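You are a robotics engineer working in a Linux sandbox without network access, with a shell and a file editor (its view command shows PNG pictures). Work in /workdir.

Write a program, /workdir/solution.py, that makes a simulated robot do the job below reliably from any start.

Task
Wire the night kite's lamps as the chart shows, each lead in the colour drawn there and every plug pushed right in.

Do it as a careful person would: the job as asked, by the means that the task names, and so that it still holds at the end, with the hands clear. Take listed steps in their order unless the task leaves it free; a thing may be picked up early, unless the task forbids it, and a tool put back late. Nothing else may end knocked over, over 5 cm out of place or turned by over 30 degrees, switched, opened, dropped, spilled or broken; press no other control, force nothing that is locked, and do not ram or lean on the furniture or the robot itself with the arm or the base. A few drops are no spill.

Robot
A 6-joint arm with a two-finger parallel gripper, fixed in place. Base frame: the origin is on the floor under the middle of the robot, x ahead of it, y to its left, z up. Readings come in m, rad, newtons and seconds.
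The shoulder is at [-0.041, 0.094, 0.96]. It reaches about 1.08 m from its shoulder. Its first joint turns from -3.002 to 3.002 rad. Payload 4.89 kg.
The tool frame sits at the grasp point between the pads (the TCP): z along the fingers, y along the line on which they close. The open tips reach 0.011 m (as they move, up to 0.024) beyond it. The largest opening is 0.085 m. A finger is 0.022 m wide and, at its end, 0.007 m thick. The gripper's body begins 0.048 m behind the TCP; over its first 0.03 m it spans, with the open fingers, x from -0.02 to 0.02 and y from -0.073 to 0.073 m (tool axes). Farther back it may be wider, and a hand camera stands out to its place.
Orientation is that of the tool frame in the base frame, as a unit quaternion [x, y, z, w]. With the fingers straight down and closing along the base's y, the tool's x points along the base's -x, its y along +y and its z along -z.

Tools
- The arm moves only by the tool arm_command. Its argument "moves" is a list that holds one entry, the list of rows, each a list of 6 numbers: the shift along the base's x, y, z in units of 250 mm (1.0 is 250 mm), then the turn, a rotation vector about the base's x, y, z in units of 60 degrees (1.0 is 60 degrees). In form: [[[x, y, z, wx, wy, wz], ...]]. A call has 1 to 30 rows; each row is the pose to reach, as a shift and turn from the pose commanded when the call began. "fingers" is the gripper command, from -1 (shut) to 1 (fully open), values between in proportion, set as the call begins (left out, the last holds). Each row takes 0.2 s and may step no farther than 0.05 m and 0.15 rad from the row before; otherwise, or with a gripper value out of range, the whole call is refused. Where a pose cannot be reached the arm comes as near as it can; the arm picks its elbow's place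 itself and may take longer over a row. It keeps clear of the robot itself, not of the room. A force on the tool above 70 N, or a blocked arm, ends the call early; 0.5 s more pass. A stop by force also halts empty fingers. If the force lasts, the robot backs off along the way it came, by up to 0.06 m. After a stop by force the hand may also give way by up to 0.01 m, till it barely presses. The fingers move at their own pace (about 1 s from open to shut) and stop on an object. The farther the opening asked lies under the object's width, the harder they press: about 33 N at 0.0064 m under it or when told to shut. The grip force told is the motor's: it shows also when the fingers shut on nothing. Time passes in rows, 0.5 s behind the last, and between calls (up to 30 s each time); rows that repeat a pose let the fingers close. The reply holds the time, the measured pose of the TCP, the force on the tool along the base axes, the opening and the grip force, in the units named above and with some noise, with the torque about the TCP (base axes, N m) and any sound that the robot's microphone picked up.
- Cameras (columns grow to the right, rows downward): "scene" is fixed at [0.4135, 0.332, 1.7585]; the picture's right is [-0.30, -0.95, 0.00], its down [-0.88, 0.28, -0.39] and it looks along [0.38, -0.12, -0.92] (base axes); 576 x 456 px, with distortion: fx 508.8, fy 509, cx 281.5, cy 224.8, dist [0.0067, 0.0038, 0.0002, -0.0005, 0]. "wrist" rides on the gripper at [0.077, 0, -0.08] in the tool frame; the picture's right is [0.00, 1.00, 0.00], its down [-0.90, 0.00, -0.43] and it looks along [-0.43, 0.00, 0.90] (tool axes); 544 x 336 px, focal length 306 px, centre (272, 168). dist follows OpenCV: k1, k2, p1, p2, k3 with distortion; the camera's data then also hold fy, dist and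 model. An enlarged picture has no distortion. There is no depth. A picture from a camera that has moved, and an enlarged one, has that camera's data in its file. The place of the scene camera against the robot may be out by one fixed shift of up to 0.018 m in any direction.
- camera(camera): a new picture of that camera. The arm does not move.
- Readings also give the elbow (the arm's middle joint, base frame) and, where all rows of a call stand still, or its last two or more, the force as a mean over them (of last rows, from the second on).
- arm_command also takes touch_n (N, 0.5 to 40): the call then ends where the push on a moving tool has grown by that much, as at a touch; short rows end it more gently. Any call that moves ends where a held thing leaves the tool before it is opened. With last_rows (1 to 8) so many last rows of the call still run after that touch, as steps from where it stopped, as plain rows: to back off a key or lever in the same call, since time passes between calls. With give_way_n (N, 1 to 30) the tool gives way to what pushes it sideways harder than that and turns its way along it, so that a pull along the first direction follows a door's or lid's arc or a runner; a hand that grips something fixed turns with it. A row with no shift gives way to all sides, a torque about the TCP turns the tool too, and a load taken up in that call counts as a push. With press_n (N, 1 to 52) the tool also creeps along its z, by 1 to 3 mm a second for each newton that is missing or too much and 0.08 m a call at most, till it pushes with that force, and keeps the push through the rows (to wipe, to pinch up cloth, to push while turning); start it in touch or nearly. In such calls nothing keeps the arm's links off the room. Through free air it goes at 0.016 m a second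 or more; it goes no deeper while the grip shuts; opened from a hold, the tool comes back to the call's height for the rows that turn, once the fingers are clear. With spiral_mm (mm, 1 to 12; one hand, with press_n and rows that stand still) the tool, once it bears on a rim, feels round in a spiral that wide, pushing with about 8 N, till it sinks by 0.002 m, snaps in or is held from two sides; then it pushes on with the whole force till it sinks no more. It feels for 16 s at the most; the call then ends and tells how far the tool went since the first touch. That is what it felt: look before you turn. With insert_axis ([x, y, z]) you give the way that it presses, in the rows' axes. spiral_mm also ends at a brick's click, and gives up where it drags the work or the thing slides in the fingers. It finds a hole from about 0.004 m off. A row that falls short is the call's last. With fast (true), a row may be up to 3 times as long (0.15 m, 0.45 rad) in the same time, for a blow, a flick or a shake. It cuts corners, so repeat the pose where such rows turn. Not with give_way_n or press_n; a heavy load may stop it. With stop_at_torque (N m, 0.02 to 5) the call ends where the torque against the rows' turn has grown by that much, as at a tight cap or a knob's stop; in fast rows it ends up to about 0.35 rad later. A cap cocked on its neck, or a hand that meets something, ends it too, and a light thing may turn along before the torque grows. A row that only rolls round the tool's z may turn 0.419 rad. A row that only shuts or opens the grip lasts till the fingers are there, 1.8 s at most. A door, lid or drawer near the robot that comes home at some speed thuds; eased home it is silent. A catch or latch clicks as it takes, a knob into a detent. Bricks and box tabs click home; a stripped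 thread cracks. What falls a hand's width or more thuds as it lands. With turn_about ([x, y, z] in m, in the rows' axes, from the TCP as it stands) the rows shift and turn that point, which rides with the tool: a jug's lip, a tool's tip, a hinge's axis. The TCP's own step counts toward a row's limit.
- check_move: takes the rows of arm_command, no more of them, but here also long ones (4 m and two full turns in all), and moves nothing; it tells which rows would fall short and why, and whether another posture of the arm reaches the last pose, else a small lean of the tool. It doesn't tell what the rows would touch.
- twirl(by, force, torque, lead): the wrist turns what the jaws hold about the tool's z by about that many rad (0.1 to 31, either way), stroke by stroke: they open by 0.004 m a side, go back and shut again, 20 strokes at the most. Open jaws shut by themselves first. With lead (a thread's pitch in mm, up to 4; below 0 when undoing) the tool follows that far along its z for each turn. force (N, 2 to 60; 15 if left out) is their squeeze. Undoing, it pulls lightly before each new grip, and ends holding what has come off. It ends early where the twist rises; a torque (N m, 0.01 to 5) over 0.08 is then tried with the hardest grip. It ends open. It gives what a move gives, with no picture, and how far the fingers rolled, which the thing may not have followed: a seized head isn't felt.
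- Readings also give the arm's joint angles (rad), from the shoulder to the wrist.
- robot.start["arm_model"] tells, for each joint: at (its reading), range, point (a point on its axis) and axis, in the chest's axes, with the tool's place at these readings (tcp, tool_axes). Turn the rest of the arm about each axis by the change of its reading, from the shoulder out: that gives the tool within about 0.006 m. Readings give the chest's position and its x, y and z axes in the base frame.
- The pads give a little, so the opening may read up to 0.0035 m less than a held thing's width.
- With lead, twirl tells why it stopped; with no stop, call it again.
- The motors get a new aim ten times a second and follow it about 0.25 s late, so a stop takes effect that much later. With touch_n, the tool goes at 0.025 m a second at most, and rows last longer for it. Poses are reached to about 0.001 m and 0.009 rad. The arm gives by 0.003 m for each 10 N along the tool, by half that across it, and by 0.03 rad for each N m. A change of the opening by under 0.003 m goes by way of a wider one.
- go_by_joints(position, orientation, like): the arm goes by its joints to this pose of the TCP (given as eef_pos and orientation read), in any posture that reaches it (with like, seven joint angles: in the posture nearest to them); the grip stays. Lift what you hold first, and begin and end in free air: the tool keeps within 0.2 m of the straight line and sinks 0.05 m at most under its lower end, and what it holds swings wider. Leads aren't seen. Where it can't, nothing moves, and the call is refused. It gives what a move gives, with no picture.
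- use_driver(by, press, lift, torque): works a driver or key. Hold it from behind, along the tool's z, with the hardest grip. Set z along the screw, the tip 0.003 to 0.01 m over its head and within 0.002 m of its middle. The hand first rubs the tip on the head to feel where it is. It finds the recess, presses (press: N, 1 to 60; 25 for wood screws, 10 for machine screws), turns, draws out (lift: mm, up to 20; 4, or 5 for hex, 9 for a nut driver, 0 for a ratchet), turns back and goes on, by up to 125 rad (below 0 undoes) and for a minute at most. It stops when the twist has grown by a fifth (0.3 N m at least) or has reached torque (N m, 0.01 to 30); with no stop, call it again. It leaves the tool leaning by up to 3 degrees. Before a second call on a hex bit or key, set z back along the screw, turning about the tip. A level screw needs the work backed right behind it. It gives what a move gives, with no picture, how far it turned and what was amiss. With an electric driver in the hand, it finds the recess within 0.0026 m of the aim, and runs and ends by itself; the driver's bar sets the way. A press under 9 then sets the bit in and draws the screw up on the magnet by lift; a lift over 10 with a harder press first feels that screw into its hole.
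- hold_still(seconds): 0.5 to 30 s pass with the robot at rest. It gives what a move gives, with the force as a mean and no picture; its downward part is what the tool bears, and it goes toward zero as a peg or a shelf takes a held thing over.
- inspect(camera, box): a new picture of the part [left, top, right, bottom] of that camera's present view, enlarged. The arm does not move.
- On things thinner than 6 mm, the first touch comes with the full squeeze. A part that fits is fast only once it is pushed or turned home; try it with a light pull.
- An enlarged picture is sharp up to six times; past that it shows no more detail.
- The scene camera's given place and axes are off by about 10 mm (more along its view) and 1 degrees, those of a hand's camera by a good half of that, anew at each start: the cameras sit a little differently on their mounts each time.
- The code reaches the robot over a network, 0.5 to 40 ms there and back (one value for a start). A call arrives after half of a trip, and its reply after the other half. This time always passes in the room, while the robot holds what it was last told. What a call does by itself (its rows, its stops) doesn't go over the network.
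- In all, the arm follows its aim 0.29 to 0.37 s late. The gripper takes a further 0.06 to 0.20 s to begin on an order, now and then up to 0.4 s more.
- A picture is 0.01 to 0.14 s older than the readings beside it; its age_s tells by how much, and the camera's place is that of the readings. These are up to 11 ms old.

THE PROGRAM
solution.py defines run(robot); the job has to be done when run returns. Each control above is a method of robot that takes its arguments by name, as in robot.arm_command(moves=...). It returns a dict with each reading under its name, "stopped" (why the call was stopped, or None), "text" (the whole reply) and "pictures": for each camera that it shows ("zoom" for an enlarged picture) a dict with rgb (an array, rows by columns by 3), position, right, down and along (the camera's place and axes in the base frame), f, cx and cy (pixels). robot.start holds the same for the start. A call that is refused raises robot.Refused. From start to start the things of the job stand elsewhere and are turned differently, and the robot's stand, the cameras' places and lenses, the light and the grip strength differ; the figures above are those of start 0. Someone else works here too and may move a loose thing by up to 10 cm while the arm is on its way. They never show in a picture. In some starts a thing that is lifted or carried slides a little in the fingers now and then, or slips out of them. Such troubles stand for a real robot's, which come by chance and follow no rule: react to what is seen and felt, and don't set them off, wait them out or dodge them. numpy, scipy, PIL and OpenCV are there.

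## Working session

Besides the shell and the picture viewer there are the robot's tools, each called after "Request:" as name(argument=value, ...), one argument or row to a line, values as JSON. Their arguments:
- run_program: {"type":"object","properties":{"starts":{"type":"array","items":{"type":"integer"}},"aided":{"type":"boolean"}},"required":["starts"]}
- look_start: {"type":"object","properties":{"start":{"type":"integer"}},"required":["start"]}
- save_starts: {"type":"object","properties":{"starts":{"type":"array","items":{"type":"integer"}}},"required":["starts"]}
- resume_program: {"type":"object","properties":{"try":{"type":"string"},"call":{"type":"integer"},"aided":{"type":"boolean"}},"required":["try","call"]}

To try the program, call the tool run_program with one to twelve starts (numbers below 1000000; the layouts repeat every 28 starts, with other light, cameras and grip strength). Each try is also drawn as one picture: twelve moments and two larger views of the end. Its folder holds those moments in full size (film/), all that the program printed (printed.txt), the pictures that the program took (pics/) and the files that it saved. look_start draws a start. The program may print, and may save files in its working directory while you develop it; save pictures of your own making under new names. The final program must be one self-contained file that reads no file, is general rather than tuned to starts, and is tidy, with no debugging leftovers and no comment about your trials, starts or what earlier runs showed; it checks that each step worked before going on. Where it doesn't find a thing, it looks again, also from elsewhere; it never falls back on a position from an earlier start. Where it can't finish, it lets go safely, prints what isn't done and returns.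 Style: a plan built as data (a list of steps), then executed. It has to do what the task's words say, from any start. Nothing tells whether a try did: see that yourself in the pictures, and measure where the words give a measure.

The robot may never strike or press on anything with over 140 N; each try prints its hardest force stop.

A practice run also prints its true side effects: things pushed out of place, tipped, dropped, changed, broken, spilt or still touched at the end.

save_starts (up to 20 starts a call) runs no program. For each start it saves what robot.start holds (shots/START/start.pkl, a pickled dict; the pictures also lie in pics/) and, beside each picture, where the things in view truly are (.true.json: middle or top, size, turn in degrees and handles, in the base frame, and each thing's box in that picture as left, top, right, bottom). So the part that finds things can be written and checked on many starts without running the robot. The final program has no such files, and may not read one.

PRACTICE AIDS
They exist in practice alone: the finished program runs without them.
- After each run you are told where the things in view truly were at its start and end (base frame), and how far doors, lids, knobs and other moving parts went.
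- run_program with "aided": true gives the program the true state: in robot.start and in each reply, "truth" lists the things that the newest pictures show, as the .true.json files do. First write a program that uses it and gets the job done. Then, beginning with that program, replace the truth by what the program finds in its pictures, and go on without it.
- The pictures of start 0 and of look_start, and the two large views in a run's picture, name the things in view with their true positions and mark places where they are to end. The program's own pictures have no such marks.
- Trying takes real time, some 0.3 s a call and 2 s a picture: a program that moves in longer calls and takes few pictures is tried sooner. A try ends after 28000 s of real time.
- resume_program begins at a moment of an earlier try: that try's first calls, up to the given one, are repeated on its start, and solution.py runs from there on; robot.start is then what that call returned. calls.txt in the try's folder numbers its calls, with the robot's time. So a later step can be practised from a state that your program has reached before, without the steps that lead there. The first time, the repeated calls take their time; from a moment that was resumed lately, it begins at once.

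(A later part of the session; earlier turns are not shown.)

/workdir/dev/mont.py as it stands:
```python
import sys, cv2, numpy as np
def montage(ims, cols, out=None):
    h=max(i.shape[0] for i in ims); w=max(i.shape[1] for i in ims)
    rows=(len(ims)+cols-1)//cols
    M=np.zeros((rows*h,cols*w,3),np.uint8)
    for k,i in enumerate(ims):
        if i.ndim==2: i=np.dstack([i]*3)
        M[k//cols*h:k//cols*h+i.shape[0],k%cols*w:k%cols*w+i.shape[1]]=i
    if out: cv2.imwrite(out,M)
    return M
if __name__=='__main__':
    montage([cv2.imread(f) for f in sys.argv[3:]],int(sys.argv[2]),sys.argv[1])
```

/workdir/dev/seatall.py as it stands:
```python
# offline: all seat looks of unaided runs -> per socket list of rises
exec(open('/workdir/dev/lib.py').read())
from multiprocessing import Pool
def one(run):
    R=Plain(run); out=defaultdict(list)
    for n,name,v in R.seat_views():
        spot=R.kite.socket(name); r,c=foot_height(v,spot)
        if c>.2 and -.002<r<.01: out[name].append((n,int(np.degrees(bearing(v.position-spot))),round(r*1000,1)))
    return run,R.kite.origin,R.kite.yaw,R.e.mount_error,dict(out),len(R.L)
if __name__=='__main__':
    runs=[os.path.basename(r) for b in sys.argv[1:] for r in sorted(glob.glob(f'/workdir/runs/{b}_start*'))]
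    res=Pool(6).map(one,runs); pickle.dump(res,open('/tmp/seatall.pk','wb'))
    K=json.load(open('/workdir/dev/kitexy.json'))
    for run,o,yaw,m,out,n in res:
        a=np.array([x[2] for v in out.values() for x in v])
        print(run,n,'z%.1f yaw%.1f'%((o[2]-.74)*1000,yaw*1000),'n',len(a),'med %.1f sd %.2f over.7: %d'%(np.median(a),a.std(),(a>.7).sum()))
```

View /workdir/v/b.png

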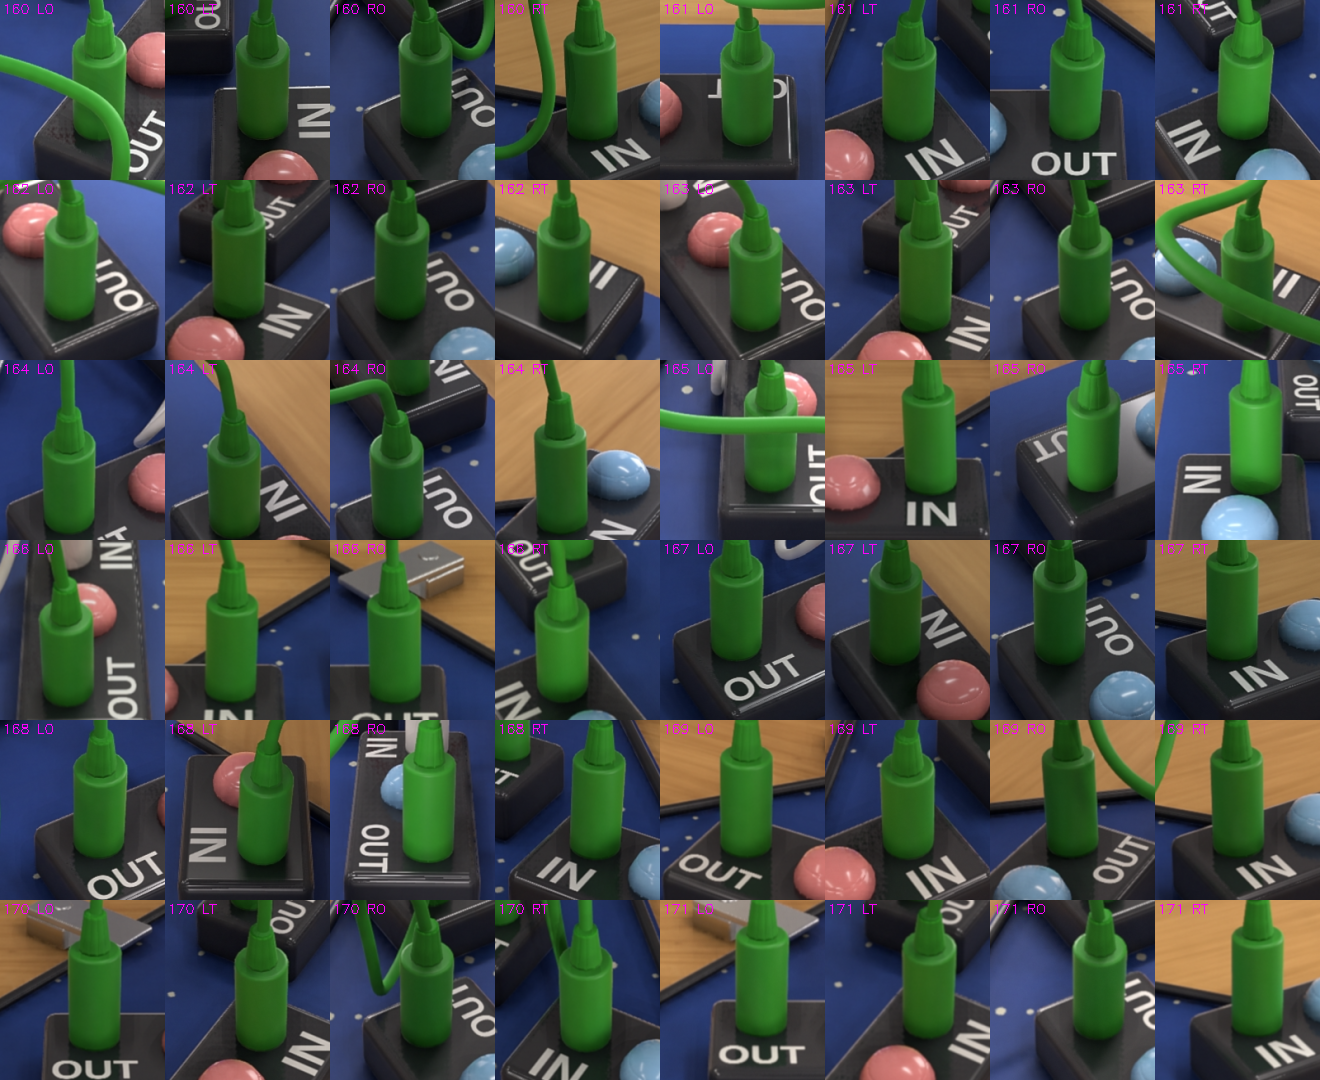

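Request:
run_program(
  starts=[172,173,174,175,176,177,178,179,180,181,182,183],
)

```text
start 172: the program ran to its end; ended at 854 s after 317 calls; force stops 0; side effects: none; picture: runs/038_start172/film.png
truly, at the start (base frame, m): red lead middle [0.85, -0.195, 0.742]; red plug middle [0.8, -0.143, 0.746], turned -161.0 degrees; red plug middle [0.838, -0.125, 0.746], turned 54.0 degrees; yellow lead middle [0.64, 0.591, 0.742]; yellow plug middle [0.618, 0.518, 0.746], turned 14.0 degrees; yellow plug middle [0.66, 0.518, 0.746], turned 160.0 degrees; white lead middle [0.641, -0.092, 0.742]; white plug middle [0.604, -0.021, 0.746], turned 180.0 degrees; white plug middle [0.646, -0.014, 0.746], turned 161.0 degrees; white lead middle [0.823, 0.506, 0.742]; white plug middle [0.833, 0.428, 0.746], turned 75.0 degrees; white plug middle [0.872, 0.444, 0.746], turned -174.0 degrees; green lead middle [0.774, -0.116, 0.742]; green plug middle [0.756, -0.054, 0.746], turned 172.0 degrees; green plug middle [0.798, -0.051, 0.746], turned 18.0 degrees; green lead middle [0.854, 0.579, 0.742]
truly, at the end (base frame, m): red lead middle [0.703, 0.235, 0.811]; red plug middle [0.731, 0.277, 0.776], turned 48.0 degrees; red plug middle [0.65, 0.23, 0.776], turned -26.0 degrees; yellow lead middle [0.785, 0.194, 0.79]; yellow plug middle [0.819, 0.241, 0.775], turned 84.0 degrees; yellow plug middle [0.731, 0.182, 0.775], turned -35.0 degrees; white lead middle [0.7, 0.288, 0.782]; white plug middle [0.674, 0.304, 0.775], turned -42.0 degrees; white plug middle [0.731, 0.246, 0.775], turned 71.0 degrees; white lead middle [0.703, 0.218, 0.819]; white plug middle [0.731, 0.214, 0.775], turned -96.0 degrees; white plug middle [0.674,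 0.156, 0.775], turned -95.0 degrees; green lead middle [0.684, 0.377, 0.819]; green plug middle [0.674, 0.356, 0.775], turned -14.0 degrees; green plug middle [0.645, 0.402, 0.775], turned -132.0 degrees; green lead middle [0.644, 0.088, 0.825]
All leads are wired as the chart shows.

start 173: the program ran to its end; ended at 899 s after 334 calls; force stops 0; side effects: none; picture: runs/038_start173/film.png
truly, at the start (base frame, m): red lead middle [0.746, -0.224, 0.742]; red plug middle [0.721, -0.156, 0.746], turned 171.0 degrees; red plug middle [0.763, -0.154, 0.746], turned 80.0 degrees; yellow lead middle [0.598, 0.487, 0.742]; yellow plug middle [0.575, 0.414, 0.746], turned 13.0 degrees; yellow plug middle [0.617, 0.413, 0.746], turned 159.0 degrees; white lead middle [0.579, -0.17, 0.742]; white plug middle [0.525, -0.112, 0.746], turned -168.0 degrees; white plug middle [0.563, -0.092, 0.746], turned 68.0 degrees; white lead middle [0.873, 0.525, 0.742]; white plug middle [0.829, 0.459, 0.746], turned 21.0 degrees; white plug middle [0.868, 0.446, 0.746], turned 146.0 degrees; green lead middle [0.703, -0.118, 0.742]; green plug middle [0.699, -0.052, 0.746], turned 155.0 degrees; green plug middle [0.74, -0.061, 0.746], turned 5.0 degrees; green lead middle [0.729, 0.497, 0.742]
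truly, at the end (base frame, m): red lead middle [0.599, 0.216, 0.832]; red plug middle [0.631, 0.228, 0.775], turned 19.0 degrees; red plug middle [0.551, 0.18, 0.775], turned -39.0 degrees; yellow lead middle [0.656, 0.183, 0.818]; yellow plug middle [0.631, 0.132, 0.775], turned -125.0 degrees; yellow plug middle [0.719, 0.191, 0.775], turned 92.0 degrees; white lead middle [0.609, 0.243, 0.783]; white plug middle [0.574, 0.253, 0.775], turned -44.0 degrees; white plug middle [0.631, 0.196, 0.775], turned 69.0 degrees; white lead middle [0.596, 0.172, 0.818]; white plug middle [0.574, 0.106, 0.775], turned -150.0 degrees; white plug middle [0.631, 0.164, 0.775], turned -106.0 degrees; green lead middle [0.586, 0.326, 0.818]; green plug middle [0.574, 0.306, 0.775], turned -22.0 degrees; green plug middle [0.545, 0.352, 0.775], turned -116.0 degrees; green lead middle [0.583, 0.035, 0.826]
All leads are wired as the chart shows.

start 174: the program ran to its end; ended at 910 s after 334 calls; force stops 0; side effects: none; picture: runs/038_start174/film.png
truly, at the start (base frame, m): red lead middle [0.948, -0.071, 0.742]; red plug middle [0.908, -0.012, 0.746], turned 157.0 degrees; red plug middle [0.948, 0.001, 0.746], turned 107.0 degrees; yellow lead middle [0.575, 0.606, 0.742]; yellow plug middle [0.595, 0.532, 0.746], turned 46.0 degrees; yellow plug middle [0.631, 0.554, 0.746], turned -168.0 degrees; white lead middle [0.73, -0.019, 0.742]; white plug middle [0.683, 0.044, 0.746], turned -173.0 degrees; white plug middle [0.722, 0.059, 0.746], turned 61.0 degrees; white lead middle [0.798, 0.675, 0.742]; white plug middle [0.795, 0.596, 0.746], turned 50.0 degrees; white plug middle [0.836, 0.606, 0.746], turned 179.0 degrees; green lead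 middle [0.784, 0.015, 0.742]; green plug middle [0.785, 0.081, 0.746], turned 140.0 degrees; green plug middle [0.825, 0.067, 0.746], turned 5.0 degrees; green lead middle [0.762, 0.555, 0.742]
truly, at the end (base frame, m): red lead middle [0.642, 0.33, 0.808]; red plug middle [0.681, 0.328, 0.775], turned 50.0 degrees; red plug middle [0.6, 0.28, 0.776], turned -30.0 degrees; yellow lead middle [0.703, 0.261, 0.807]; yellow plug middle [0.681, 0.232, 0.775], turned -128.0 degrees; yellow plug middle [0.769, 0.291, 0.775], turned 91.0 degrees; white lead middle [0.683, 0.347, 0.812]; white plug middle [0.681, 0.296, 0.775], turned 68.0 degrees; white plug middle [0.624, 0.354, 0.775], turned -98.0 degrees; white lead middle [0.655, 0.257, 0.794]; white plug middle [0.681, 0.264, 0.775], turned -85.0 degrees; white plug middle [0.624, 0.206, 0.775], turned -105.0 degrees; green lead middle [0.637, 0.429, 0.82]; green plug middle [0.624, 0.406, 0.775], turned -11.0 degrees; green plug middle [0.595, 0.452, 0.775], turned -87.0 degrees; green lead middle [0.633, 0.136, 0.827]
All leads are wired as the chart shows.

start 175: the program ran to its end; ended at 909 s after 334 calls; force stops 0; side effects: none; picture: runs/038_start175/film.png
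truly, at the start (base frame, m): red lead middle [0.739, -0.058, 0.742]; red plug middle [0.711, 0.009, 0.746], turned 146.0 degrees; red plug middle [0.752, 0.013, 0.746], turned 82.0 degrees; yellow lead middle [0.651, 0.614, 0.744]; yellow plug middle [0.596, 0.561, 0.746], turned -30.0 degrees; yellow plug middle [0.632, 0.541, 0.746], turned -31.0 degrees; white lead middle [0.684, -0.175, 0.742]; white plug middle [0.634, -0.114, 0.746], turned -172.0 degrees; white plug middle [0.673, -0.097, 0.746], turned 64.0 degrees; white lead middle [0.706, 0.51, 0.742]; white plug middle [0.706, 0.431, 0.746], turned 78.0 degrees; white plug middle [0.747, 0.442, 0.746], turned 174.0 degrees; green lead middle [0.824, -0.161, 0.742]; green plug middle [0.771, -0.121, 0.746], turned -165.0 degrees; green plug middle [0.805, -0.097, 0.746], turned 60.0 degrees; green lead middle [0.699, 0.637, 0.743]
truly, at the end (base frame, m): red lead middle [0.699, 0.236, 0.806]; red plug middle [0.651, 0.23, 0.775], turned -116.0 degrees; red plug middle [0.731, 0.278, 0.775], turned 29.0 degrees; yellow lead middle [0.754, 0.233, 0.815]; yellow plug middle [0.731, 0.182, 0.775], turned -118.0 degrees; yellow plug middle [0.819, 0.242, 0.776], turned 79.0 degrees; white lead middle [0.712, 0.289, 0.789]; white plug middle [0.674, 0.304, 0.775], turned -21.0 degrees; white plug middle [0.731, 0.246, 0.775], turned 71.0 degrees; white lead middle [0.707, 0.221, 0.812]; white plug middle [0.731, 0.214, 0.775], turned -111.0 degrees; white plug middle [0.674, 0.156, 0.775], turned -92.0 degrees; green lead middle [0.686, 0.381, 0.815]; green plug middle [0.674, 0.356, 0.775], turned -9.0 degrees; green plug middle [0.645, 0.402, 0.775], turned -127.0 degrees; green lead middle [0.684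, 0.084, 0.824]
All leads are wired as the chart shows.

start 176: the program ran to its end; ended at 878 s after 328 calls; force stops 0; side effects: none; picture: runs/038_start176/film.png
truly, at the start (base frame, m): red lead middle [0.591, -0.126, 0.742]; red plug middle [0.58, -0.055, 0.746], turned 132.0 degrees; red plug middle [0.621, -0.061, 0.746], turned 82.0 degrees; yellow lead middle [0.46, 0.53, 0.742]; yellow plug middle [0.441, 0.456, 0.746], turned 17.0 degrees; yellow plug middle [0.483, 0.457, 0.746], turned 163.0 degrees; white lead middle [0.52, -0.19, 0.742]; white plug middle [0.488, -0.118, 0.746], turned 174.0 degrees; white plug middle [0.529, -0.112, 0.746], turned 50.0 degrees; white lead middle [0.753, 0.528, 0.742]; white plug middle [0.735, 0.451, 0.746], turned 42.0 degrees; white plug middle [0.777, 0.453, 0.746], turned 167.0 degrees; green lead middle [0.688, -0.126, 0.742]; green plug middle [0.661, -0.065, 0.746], turned 166.0 degrees; green plug middle [0.703, -0.061, 0.746], turned 30.0 degrees; green lead middle [0.559, 0.548, 0.742]
truly, at the end (base frame, m): red lead middle [0.542, 0.231, 0.809]; red plug middle [0.581, 0.228, 0.775], turned 49.0 degrees; red plug middle [0.5, 0.18, 0.776], turned -30.0 degrees; yellow lead middle [0.605, 0.182, 0.816]; yellow plug middle [0.581, 0.131, 0.775], turned -122.0 degrees; yellow plug middle [0.669, 0.191, 0.775], turned 91.0 degrees; white lead middle [0.583, 0.244, 0.819]; white plug middle [0.581, 0.196, 0.775], turned 68.0 degrees; white plug middle [0.524, 0.254, 0.775], turned -87.0 degrees; white lead middle [0.556, 0.171, 0.81]; white plug middle [0.581, 0.164, 0.775], turned -103.0 degrees; white plug middle [0.524, 0.106, 0.775], turned -83.0 degrees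; green lead middle [0.533, 0.023, 0.817]; green plug middle [0.524, 0.054, 0.775], turned 30.0 degrees; green plug middle [0.495, 0.007, 0.776], turned -14.0 degrees; green lead middle [0.536, 0.326, 0.821]
Trouble with the green lead from right OUT to right tip IN: the grasp missed: the fingers shut to 2.3 mm
All leads are wired as the chart shows.

start 177: the program ran to its end; ended at 985 s after 357 calls; force stops 0; side effects: none; picture: runs/038_start177/film.png
truly, at the start (base frame, m): red lead middle [0.67, -0.015, 0.744]; red plug middle [0.616, 0.034, 0.746], turned 33.0 degrees; red plug middle [0.655, 0.055, 0.747], turned 12.0 degrees; yellow lead middle [0.527, 0.686, 0.742]; yellow plug middle [0.505, 0.612, 0.746], turned 15.0 degrees; yellow plug middle [0.547, 0.612, 0.746], turned 161.0 degrees; white lead middle [0.518, -0.072, 0.742]; white plug middle [0.505, 0.006, 0.746], turned 159.0 degrees; white plug middle [0.547, 0.001, 0.746], turned 35.0 degrees; white lead middle [0.83, 0.616, 0.742]; white plug middle [0.769, 0.566, 0.746], turned 4.0 degrees; white plug middle [0.803, 0.542, 0.746], turned 129.0 degrees; green lead middle [0.693, 0.011, 0.742]; green plug middle [0.706, 0.077, 0.746], turned 119.0 degrees; green plug middle [0.742, 0.056, 0.746], turned -1.0 degrees; green lead middle [0.7, 0.654, 0.742]
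truly, at the end (base frame, m): red lead middle [0.599, 0.284, 0.805]; red plug middle [0.551, 0.28, 0.776], turned -123.0 degrees; red plug middle [0.631, 0.328, 0.775], turned 57.0 degrees; yellow lead middle [0.691, 0.243, 0.795]; yellow plug middle [0.719, 0.292, 0.775], turned 90.0 degrees; yellow plug middle [0.631, 0.232, 0.775], turned -62.0 degrees; white lead middle [0.611, 0.344, 0.784]; white plug middle [0.574, 0.354, 0.775], turned -33.0 degrees; white plug middle [0.631, 0.296, 0.775], turned 71.0 degrees; white lead middle [0.601, 0.272, 0.816]; white plug middle [0.631, 0.264, 0.775], turned -91.0 degrees; white plug middle [0.574, 0.206, 0.775], turned -99.0 degrees; green lead middle [0.584, 0.425, 0.824]; green plug middle [0.574, 0.406, 0.775], turned -21.0 degrees; green plug middle [0.545, 0.452, 0.775], turned -92.0 degrees; green lead middle [0.586, 0.132, 0.813]
All leads are wired as the chart shows.

start 178: the program ran to its end; ended at 845 s after 309 calls; force stops 0; side effects: none; picture: runs/038_start178/film.png
truly, at the start (base frame, m): red lead middle [0.833, -0.02, 0.742]; red plug middle [0.792, 0.039, 0.746], turned 158.0 degrees; red plug middle [0.832, 0.052, 0.746], turned 108.0 degrees; yellow lead middle [0.635, 0.556, 0.742]; yellow plug middle [0.601, 0.488, 0.746], turned 4.0 degrees; yellow plug middle [0.642, 0.48, 0.746], turned 150.0 degrees; white lead middle [0.581, -0.199, 0.742]; white plug middle [0.602, -0.123, 0.746], turned 133.0 degrees; white plug middle [0.638, -0.145, 0.746], turned 9.0 degrees; white lead middle [0.748, 0.501, 0.742]; white plug middle [0.702, 0.436, 0.746], turned 17.0 degrees; white plug middle [0.741, 0.422, 0.746], turned 145.0 degrees; green lead middle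 [0.626, -0.049, 0.742]; green plug middle [0.631, 0.018, 0.746], turned 138.0 degrees; green plug middle [0.67, 0.002, 0.746], turned 2.0 degrees; green lead middle [0.804, 0.482, 0.742]
truly, at the end (base frame, m): red lead middle [0.651, 0.244, 0.828]; red plug middle [0.681, 0.278, 0.775], turned 1.0 degrees; red plug middle [0.601, 0.23, 0.775], turned -32.0 degrees; yellow lead middle [0.737, 0.193, 0.792]; yellow plug middle [0.769, 0.241, 0.775], turned 91.0 degrees; yellow plug middle [0.681, 0.182, 0.775], turned -42.0 degrees; white lead middle [0.681, 0.295, 0.799]; white plug middle [0.681, 0.246, 0.775], turned 69.0 degrees; white plug middle [0.624, 0.304, 0.775], turned -105.0 degrees; white lead middle [0.658, 0.213, 0.83]; white plug middle [0.681, 0.214, 0.775], turned -107.0 degrees; white plug middle [0.625, 0.156, 0.775], turned -105.0 degrees; green lead middle [0.601, 0.375, 0.831]; green plug middle [0.595, 0.402, 0.775], turned 79.0 degrees; green plug middle [0.624, 0.356, 0.775], turned -11.0 degrees; green lead middle [0.633, 0.085, 0.826]
All leads are wired as the chart shows.

start 179: the program ran to its end; ended at 921 s after 352 calls; force stops 0; side effects: none; picture: runs/038_start179/film.png
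truly, at the start (base frame, m): red lead middle [0.764, -0.126, 0.742]; red plug middle [0.767, -0.054, 0.746], turned 120.0 degrees; red plug middle [0.807, -0.068, 0.746], turned 70.0 degrees; yellow lead middle [0.568, 0.624, 0.742]; yellow plug middle [0.519, 0.565, 0.746], turned -8.0 degrees; yellow plug middle [0.558, 0.549, 0.746], turned 138.0 degrees; white lead middle [0.621, -0.076, 0.742]; white plug middle [0.574, -0.016, 0.746], turned -161.0 degrees; white plug middle [0.611, 0.005, 0.746], turned 48.0 degrees; white lead middle [0.685, 0.496, 0.742]; white plug middle [0.685, 0.418, 0.746], turned 52.0 degrees; white plug middle [0.725, 0.428, 0.746], turned -180.0 degrees; green lead middle [0.695, -0.177, 0.742]; green plug middle [0.69, -0.111, 0.746], turned 45.0 degrees; green lead middle [0.724, 0.622, 0.742]; green plug middle [0.668, 0.586, 0.746], turned -18.0 degrees
truly, at the end (base frame, m): red lead middle [0.593, 0.277, 0.798]; red plug middle [0.631, 0.278, 0.775], turned 50.0 degrees; red plug middle [0.551, 0.23, 0.775], turned -28.0 degrees; yellow lead middle [0.688, 0.194, 0.792]; yellow plug middle [0.719, 0.241, 0.775], turned 84.0 degrees; yellow plug middle [0.631, 0.182, 0.775], turned -37.0 degrees; white lead middle [0.589, 0.283, 0.794]; white plug middle [0.574, 0.305, 0.775], turned -27.0 degrees; white plug middle [0.631, 0.246, 0.775], turned 72.0 degrees; white lead middle [0.596, 0.2, 0.793]; white plug middle [0.631, 0.214, 0.775], turned -100.0 degrees; white plug middle [0.574, 0.156, 0.775], turned -152.0 degrees; green lead middle [0.548, 0.374, 0.83]; green plug middle [0.545, 0.402, 0.775], turned 98.0 degrees; green plug middle [0.574, 0.356, 0.775], turned -19.0 degrees; green lead middle [0.549, 0.086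, 0.828]
All leads are wired as the chart shows.

start 180: the program ran to its end; ended at 832 s after 311 calls; force stops 0; side effects: none; picture: runs/038_start180/film.png
truly, at the start (base frame, m): red lead middle [0.718, -0.108, 0.742]; red plug middle [0.668, -0.056, 0.746], turned 167.0 degrees; red plug middle [0.706, -0.037, 0.746], turned 117.0 degrees; yellow lead middle [0.497, 0.623, 0.742]; yellow plug middle [0.478, 0.549, 0.746], turned 17.0 degrees; yellow plug middle [0.52, 0.55, 0.746], turned 163.0 degrees; white lead middle [0.451, -0.135, 0.742]; white plug middle [0.465, -0.057, 0.746], turned 139.0 degrees; white plug middle [0.503, -0.075, 0.746], turned 14.0 degrees; white lead middle [0.706, 0.573, 0.742]; white plug middle [0.697, 0.495, 0.746], turned 49.0 degrees; white plug middle [0.739, 0.501, 0.746], turned 174.0 degrees; green lead middle [0.541, -0.027, 0.742]; green plug middle [0.51, 0.033, 0.746], turned 169.0 degrees; green plug middle [0.552, 0.039, 0.746], turned 34.0 degrees; green lead middle [0.634, 0.536, 0.742]
truly, at the end (base frame, m): red lead middle [0.552, 0.306, 0.835]; red plug middle [0.581, 0.328, 0.775], turned -1.0 degrees; red plug middle [0.501, 0.28, 0.775], turned -36.0 degrees; yellow lead middle [0.638, 0.243, 0.793]; yellow plug middle [0.669, 0.291, 0.775], turned 91.0 degrees; yellow plug middle [0.581, 0.232, 0.775], turned -42.0 degrees; white lead middle [0.586, 0.345, 0.811]; white plug middle [0.581, 0.296, 0.775], turned 68.0 degrees; white plug middle [0.524, 0.354, 0.775], turned -82.0 degrees; white lead middle [0.563, 0.265, 0.807]; white plug middle [0.581, 0.264, 0.775], turned -102.0 degrees; white plug middle [0.525, 0.206, 0.775], turned -119.0 degrees; green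 lead middle [0.508, 0.426, 0.834]; green plug middle [0.495, 0.452, 0.775], turned 76.0 degrees; green plug middle [0.524, 0.406, 0.775], turned -10.0 degrees; green lead middle [0.53, 0.135, 0.827]
All leads are wired as the chart shows.

start 181: the program ran to its end; ended at 982 s after 348 calls; force stops 0; side effects: none; picture: runs/038_start181/film.png
truly, at the start (base frame, m): red lead middle [0.722, 0.114, 0.742]; red plug middle [0.711, 0.185, 0.746], turned 19.0 degrees; red plug middle [0.752, 0.179, 0.746], turned 37.0 degrees; yellow lead middle [0.652, 0.69, 0.742]; yellow plug middle [0.62, 0.621, 0.746], turned 6.0 degrees; yellow plug middle [0.661, 0.615, 0.746], turned 152.0 degrees; white lead middle [0.668, 0.098, 0.742]; white plug middle [0.626, 0.164, 0.746], turned -177.0 degrees; white plug middle [0.666, 0.176, 0.746], turned 20.0 degrees; white lead middle [0.807, 0.645, 0.742]; white plug middle [0.76, 0.582, 0.746], turned 18.0 degrees; white plug middle [0.799, 0.567, 0.746], turned 143.0 degrees; green lead middle [0.634, 0.004, 0.742]; green plug middle [0.604, 0.063, 0.746], turned 160.0 degrees; green plug middle [0.646, 0.07, 0.746], turned 28.0 degrees; green lead middle [0.568, 0.739, 0.742]
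truly, at the end (base frame, m): red lead middle [0.601, 0.387, 0.8]; red plug middle [0.551, 0.38, 0.775], turned -119.0 degrees; red plug middle [0.631, 0.428, 0.775], turned 32.0 degrees; yellow lead middle [0.655, 0.384, 0.817]; yellow plug middle [0.631, 0.332, 0.775], turned -125.0 degrees; yellow plug middle [0.719, 0.391, 0.775], turned 84.0 degrees; white lead middle [0.632, 0.447, 0.799]; white plug middle [0.631, 0.396, 0.775], turned 71.0 degrees; white plug middle [0.574, 0.454, 0.775], turned -95.0 degrees; white lead middle [0.595, 0.373, 0.816]; white plug middle [0.574, 0.306, 0.775], turned -147.0 degrees; white plug middle [0.631, 0.364, 0.775], turned -105.0 degrees; green lead middle [0.551, 0.524, 0.832]; green plug middle [0.545, 0.552, 0.775], turned 112.0 degrees; green plug middle [0.574, 0.506, 0.775], turned -21.0 degrees; green lead middle [0.584, 0.235, 0.826]
All leads are wired as the chart shows.

start 182: the program ran to its end; ended at 1131 s after 432 calls; force stops 0; side effects: none; picture: runs/038_start182/film.png
truly, at the start (base frame, m): red lead middle [0.79, -0.112, 0.742]; red plug middle [0.764, -0.045, 0.746], turned 144.0 degrees; red plug middle [0.806, -0.042, 0.746], turned 95.0 degrees; yellow lead middle [0.786, 0.448, 0.743]; yellow plug middle [0.79, 0.396, 0.746], turned 168.0 degrees; yellow plug middle [0.831, 0.389, 0.746], turned 168.0 degrees; white lead middle [0.731, -0.212, 0.742]; white plug middle [0.669, -0.164, 0.746], turned -159.0 degrees; white plug middle [0.702, -0.139, 0.746], turned 77.0 degrees; white lead middle [0.873, 0.592, 0.742]; white plug middle [0.856, 0.515, 0.746], turned 42.0 degrees; white plug middle [0.898, 0.517, 0.746], turned 167.0 degrees; green lead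 middle [0.911, -0.126, 0.742]; green plug middle [0.892, -0.062, 0.746], turned 159.0 degrees; green plug middle [0.934, -0.063, 0.746], turned 23.0 degrees; green lead middle [0.783, 0.554, 0.742]
truly, at the end (base frame, m): red lead middle [0.755, 0.195, 0.798]; red plug middle [0.701, 0.18, 0.775], turned -10.0 degrees; red plug middle [0.781, 0.228, 0.775], turned 19.0 degrees; yellow lead middle [0.818, 0.181, 0.788]; yellow plug middle [0.869, 0.191, 0.775], turned -105.0 degrees; yellow plug middle [0.781, 0.131, 0.775], turned -59.0 degrees; white lead middle [0.764, 0.236, 0.795]; white plug middle [0.724, 0.254, 0.775], turned -19.0 degrees; white plug middle [0.781, 0.196, 0.775], turned 69.0 degrees; white lead middle [0.746, 0.17, 0.828]; white plug middle [0.724, 0.106, 0.775], turned -123.0 degrees; white plug middle [0.781, 0.164, 0.775], turned -104.0 degrees; green lead middle [0.735, 0.325, 0.822]; green plug middle [0.723, 0.306, 0.775], turned -20.0 degrees; green plug middle [0.695, 0.352, 0.775], turned -94.0 degrees; green lead middle [0.734, 0.034, 0.826]
Trouble with the yellow lead from C to nose IN: the yellow lead's second plug can't be grasped
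Trouble with the yellow lead from C to nose IN: the yellow lead's second plug can't be grasped
All leads are wired as the chart shows.

start 183: the program ran to its end; ended at 1010 s after 377 calls; force stops 0; side effects: none; picture: runs/038_start183/film.png
truly, at the start (base frame, m): red lead middle [0.865, -0.094, 0.742]; red plug middle [0.808, -0.049, 0.746], turned 175.0 degrees; red plug middle [0.842, -0.025, 0.746], turned 125.0 degrees; yellow lead middle [0.62, 0.643, 0.743]; yellow plug middle [0.563, 0.591, 0.746], turned 148.0 degrees; yellow plug middle [0.6, 0.571, 0.746], turned 149.0 degrees; white lead middle [0.543, -0.119, 0.742]; white plug middle [0.568, -0.045, 0.746], turned 130.0 degrees; white plug middle [0.603, -0.068, 0.746], turned 6.0 degrees; white lead middle [0.816, 0.646, 0.742]; white plug middle [0.788, 0.572, 0.746], turned 35.0 degrees; white plug middle [0.83, 0.568, 0.746], turned 159.0 degrees; green lead middle [0.686, -0.123, 0.742]; green plug middle [0.679, -0.056, 0.746], turned 148.0 degrees; green plug middle [0.72, -0.065, 0.746], turned 12.0 degrees; green lead middle [0.664, 0.624, 0.744]
truly, at the end (base frame, m): red lead middle [0.648, 0.331, 0.814]; red plug middle [0.681, 0.328, 0.775], turned 39.0 degrees; red plug middle [0.602, 0.28, 0.776], turned -15.0 degrees; yellow lead middle [0.74, 0.243, 0.794]; yellow plug middle [0.769, 0.292, 0.776], turned 101.0 degrees; yellow plug middle [0.681, 0.232, 0.775], turned -45.0 degrees; white lead middle [0.683, 0.345, 0.821]; white plug middle [0.681, 0.296, 0.775], turned 67.0 degrees; white plug middle [0.624, 0.354, 0.775], turned -97.0 degrees; white lead middle [0.645, 0.271, 0.819]; white plug middle [0.624, 0.206, 0.775], turned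 -158.0 degrees; white plug middle [0.681, 0.264, 0.775], turned -103.0 degrees; green lead middle [0.636, 0.427, 0.821]; green plug middle [0.624, 0.406, 0.775], turned -20.0 degrees; green plug middle [0.595, 0.452, 0.775], turned -84.0 degrees; green lead middle [0.632, 0.136, 0.827]
Trouble with the yellow lead from C to nose IN: the grasp missed: the fingers shut to 1.2 mm
All leads are wired as the chart shows.
```

```bash
cd /workdir; grep -c camera runs/038_start172/calls.txt; head -26 runs/038_start172/calls.txt | awk '{printf "%s:%s ",$1,$4}'; echo; python dev/seatall.py 038; python dev/verify.py 038
```

```text
12
1:camera 2:camera 3:arm_command 4:camera 5:arm_command 6:camera 7:arm_command 8:camera 9:arm_command 10:camera 11:arm_command 12:camera 13:arm_command 14:camera 15:arm_command 16:camera 17:arm_command 18:camera 19:arm_command 20:camera 21:arm_command 22:camera 23:inspect 24:arm_command 25:inspect 26:inspect 
038_start172 317 z-1.0 yaw0.4 n 36 med -0.2 sd 0.43 over.7: 2
038_start173 334 z-0.6 yaw0.6 n 36 med -0.2 sd 0.31 over.7: 0
038_start174 334 z-0.9 yaw-1.0 n 36 med -0.2 sd 0.24 over.7: 0
038_start175 334 z-0.6 yaw-0.1 n 35 med 0.0 sd 0.23 over.7: 0
038_start176 328 z-1.0 yaw0.7 n 38 med -0.2 sd 0.48 over.7: 3
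038_start177 357 z-1.1 yaw0.4 n 38 med 0.2 sd 0.35 over.7: 0
038_start178 309 z-0.5 yaw-0.0 n 36 med -0.3 sd 0.22 over.7: 0
038_start179 352 z-1.1 yaw0.4 n 40 med 0.0 sd 0.43 over.7: 3
038_start180 311 z-0.7 yaw0.8 n 37 med 0.0 sd 0.31 over.7: 1
038_start181 348 z-0.4 yaw-1.2 n 35 med -0.2 sd 0.17 over.7: 0
038_start182 432 z-0.7 yaw0.2 n 63 med -0.2 sd 0.36 over.7: 0
038_start183 377 z-0.4 yaw-0.4 n 39 med 0.0 sd 0.30 over.7: 1
```

View /workdir/v/b.png

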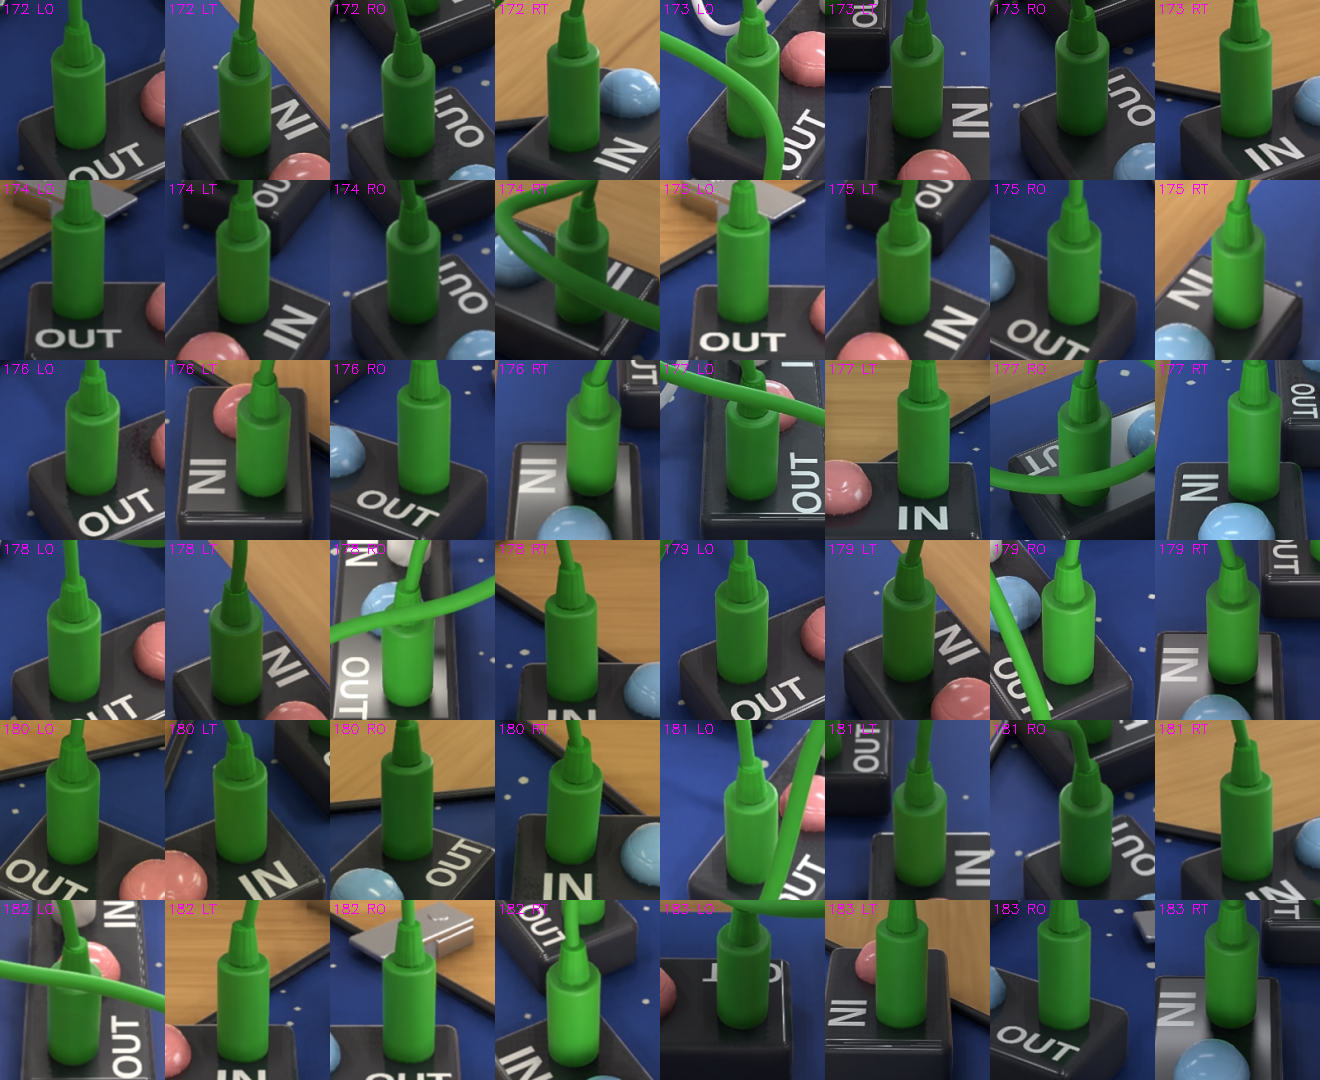

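```bash
cd /workdir; cmp solution.py parts_old/final_v4.py && echo same
```

```text
same
```

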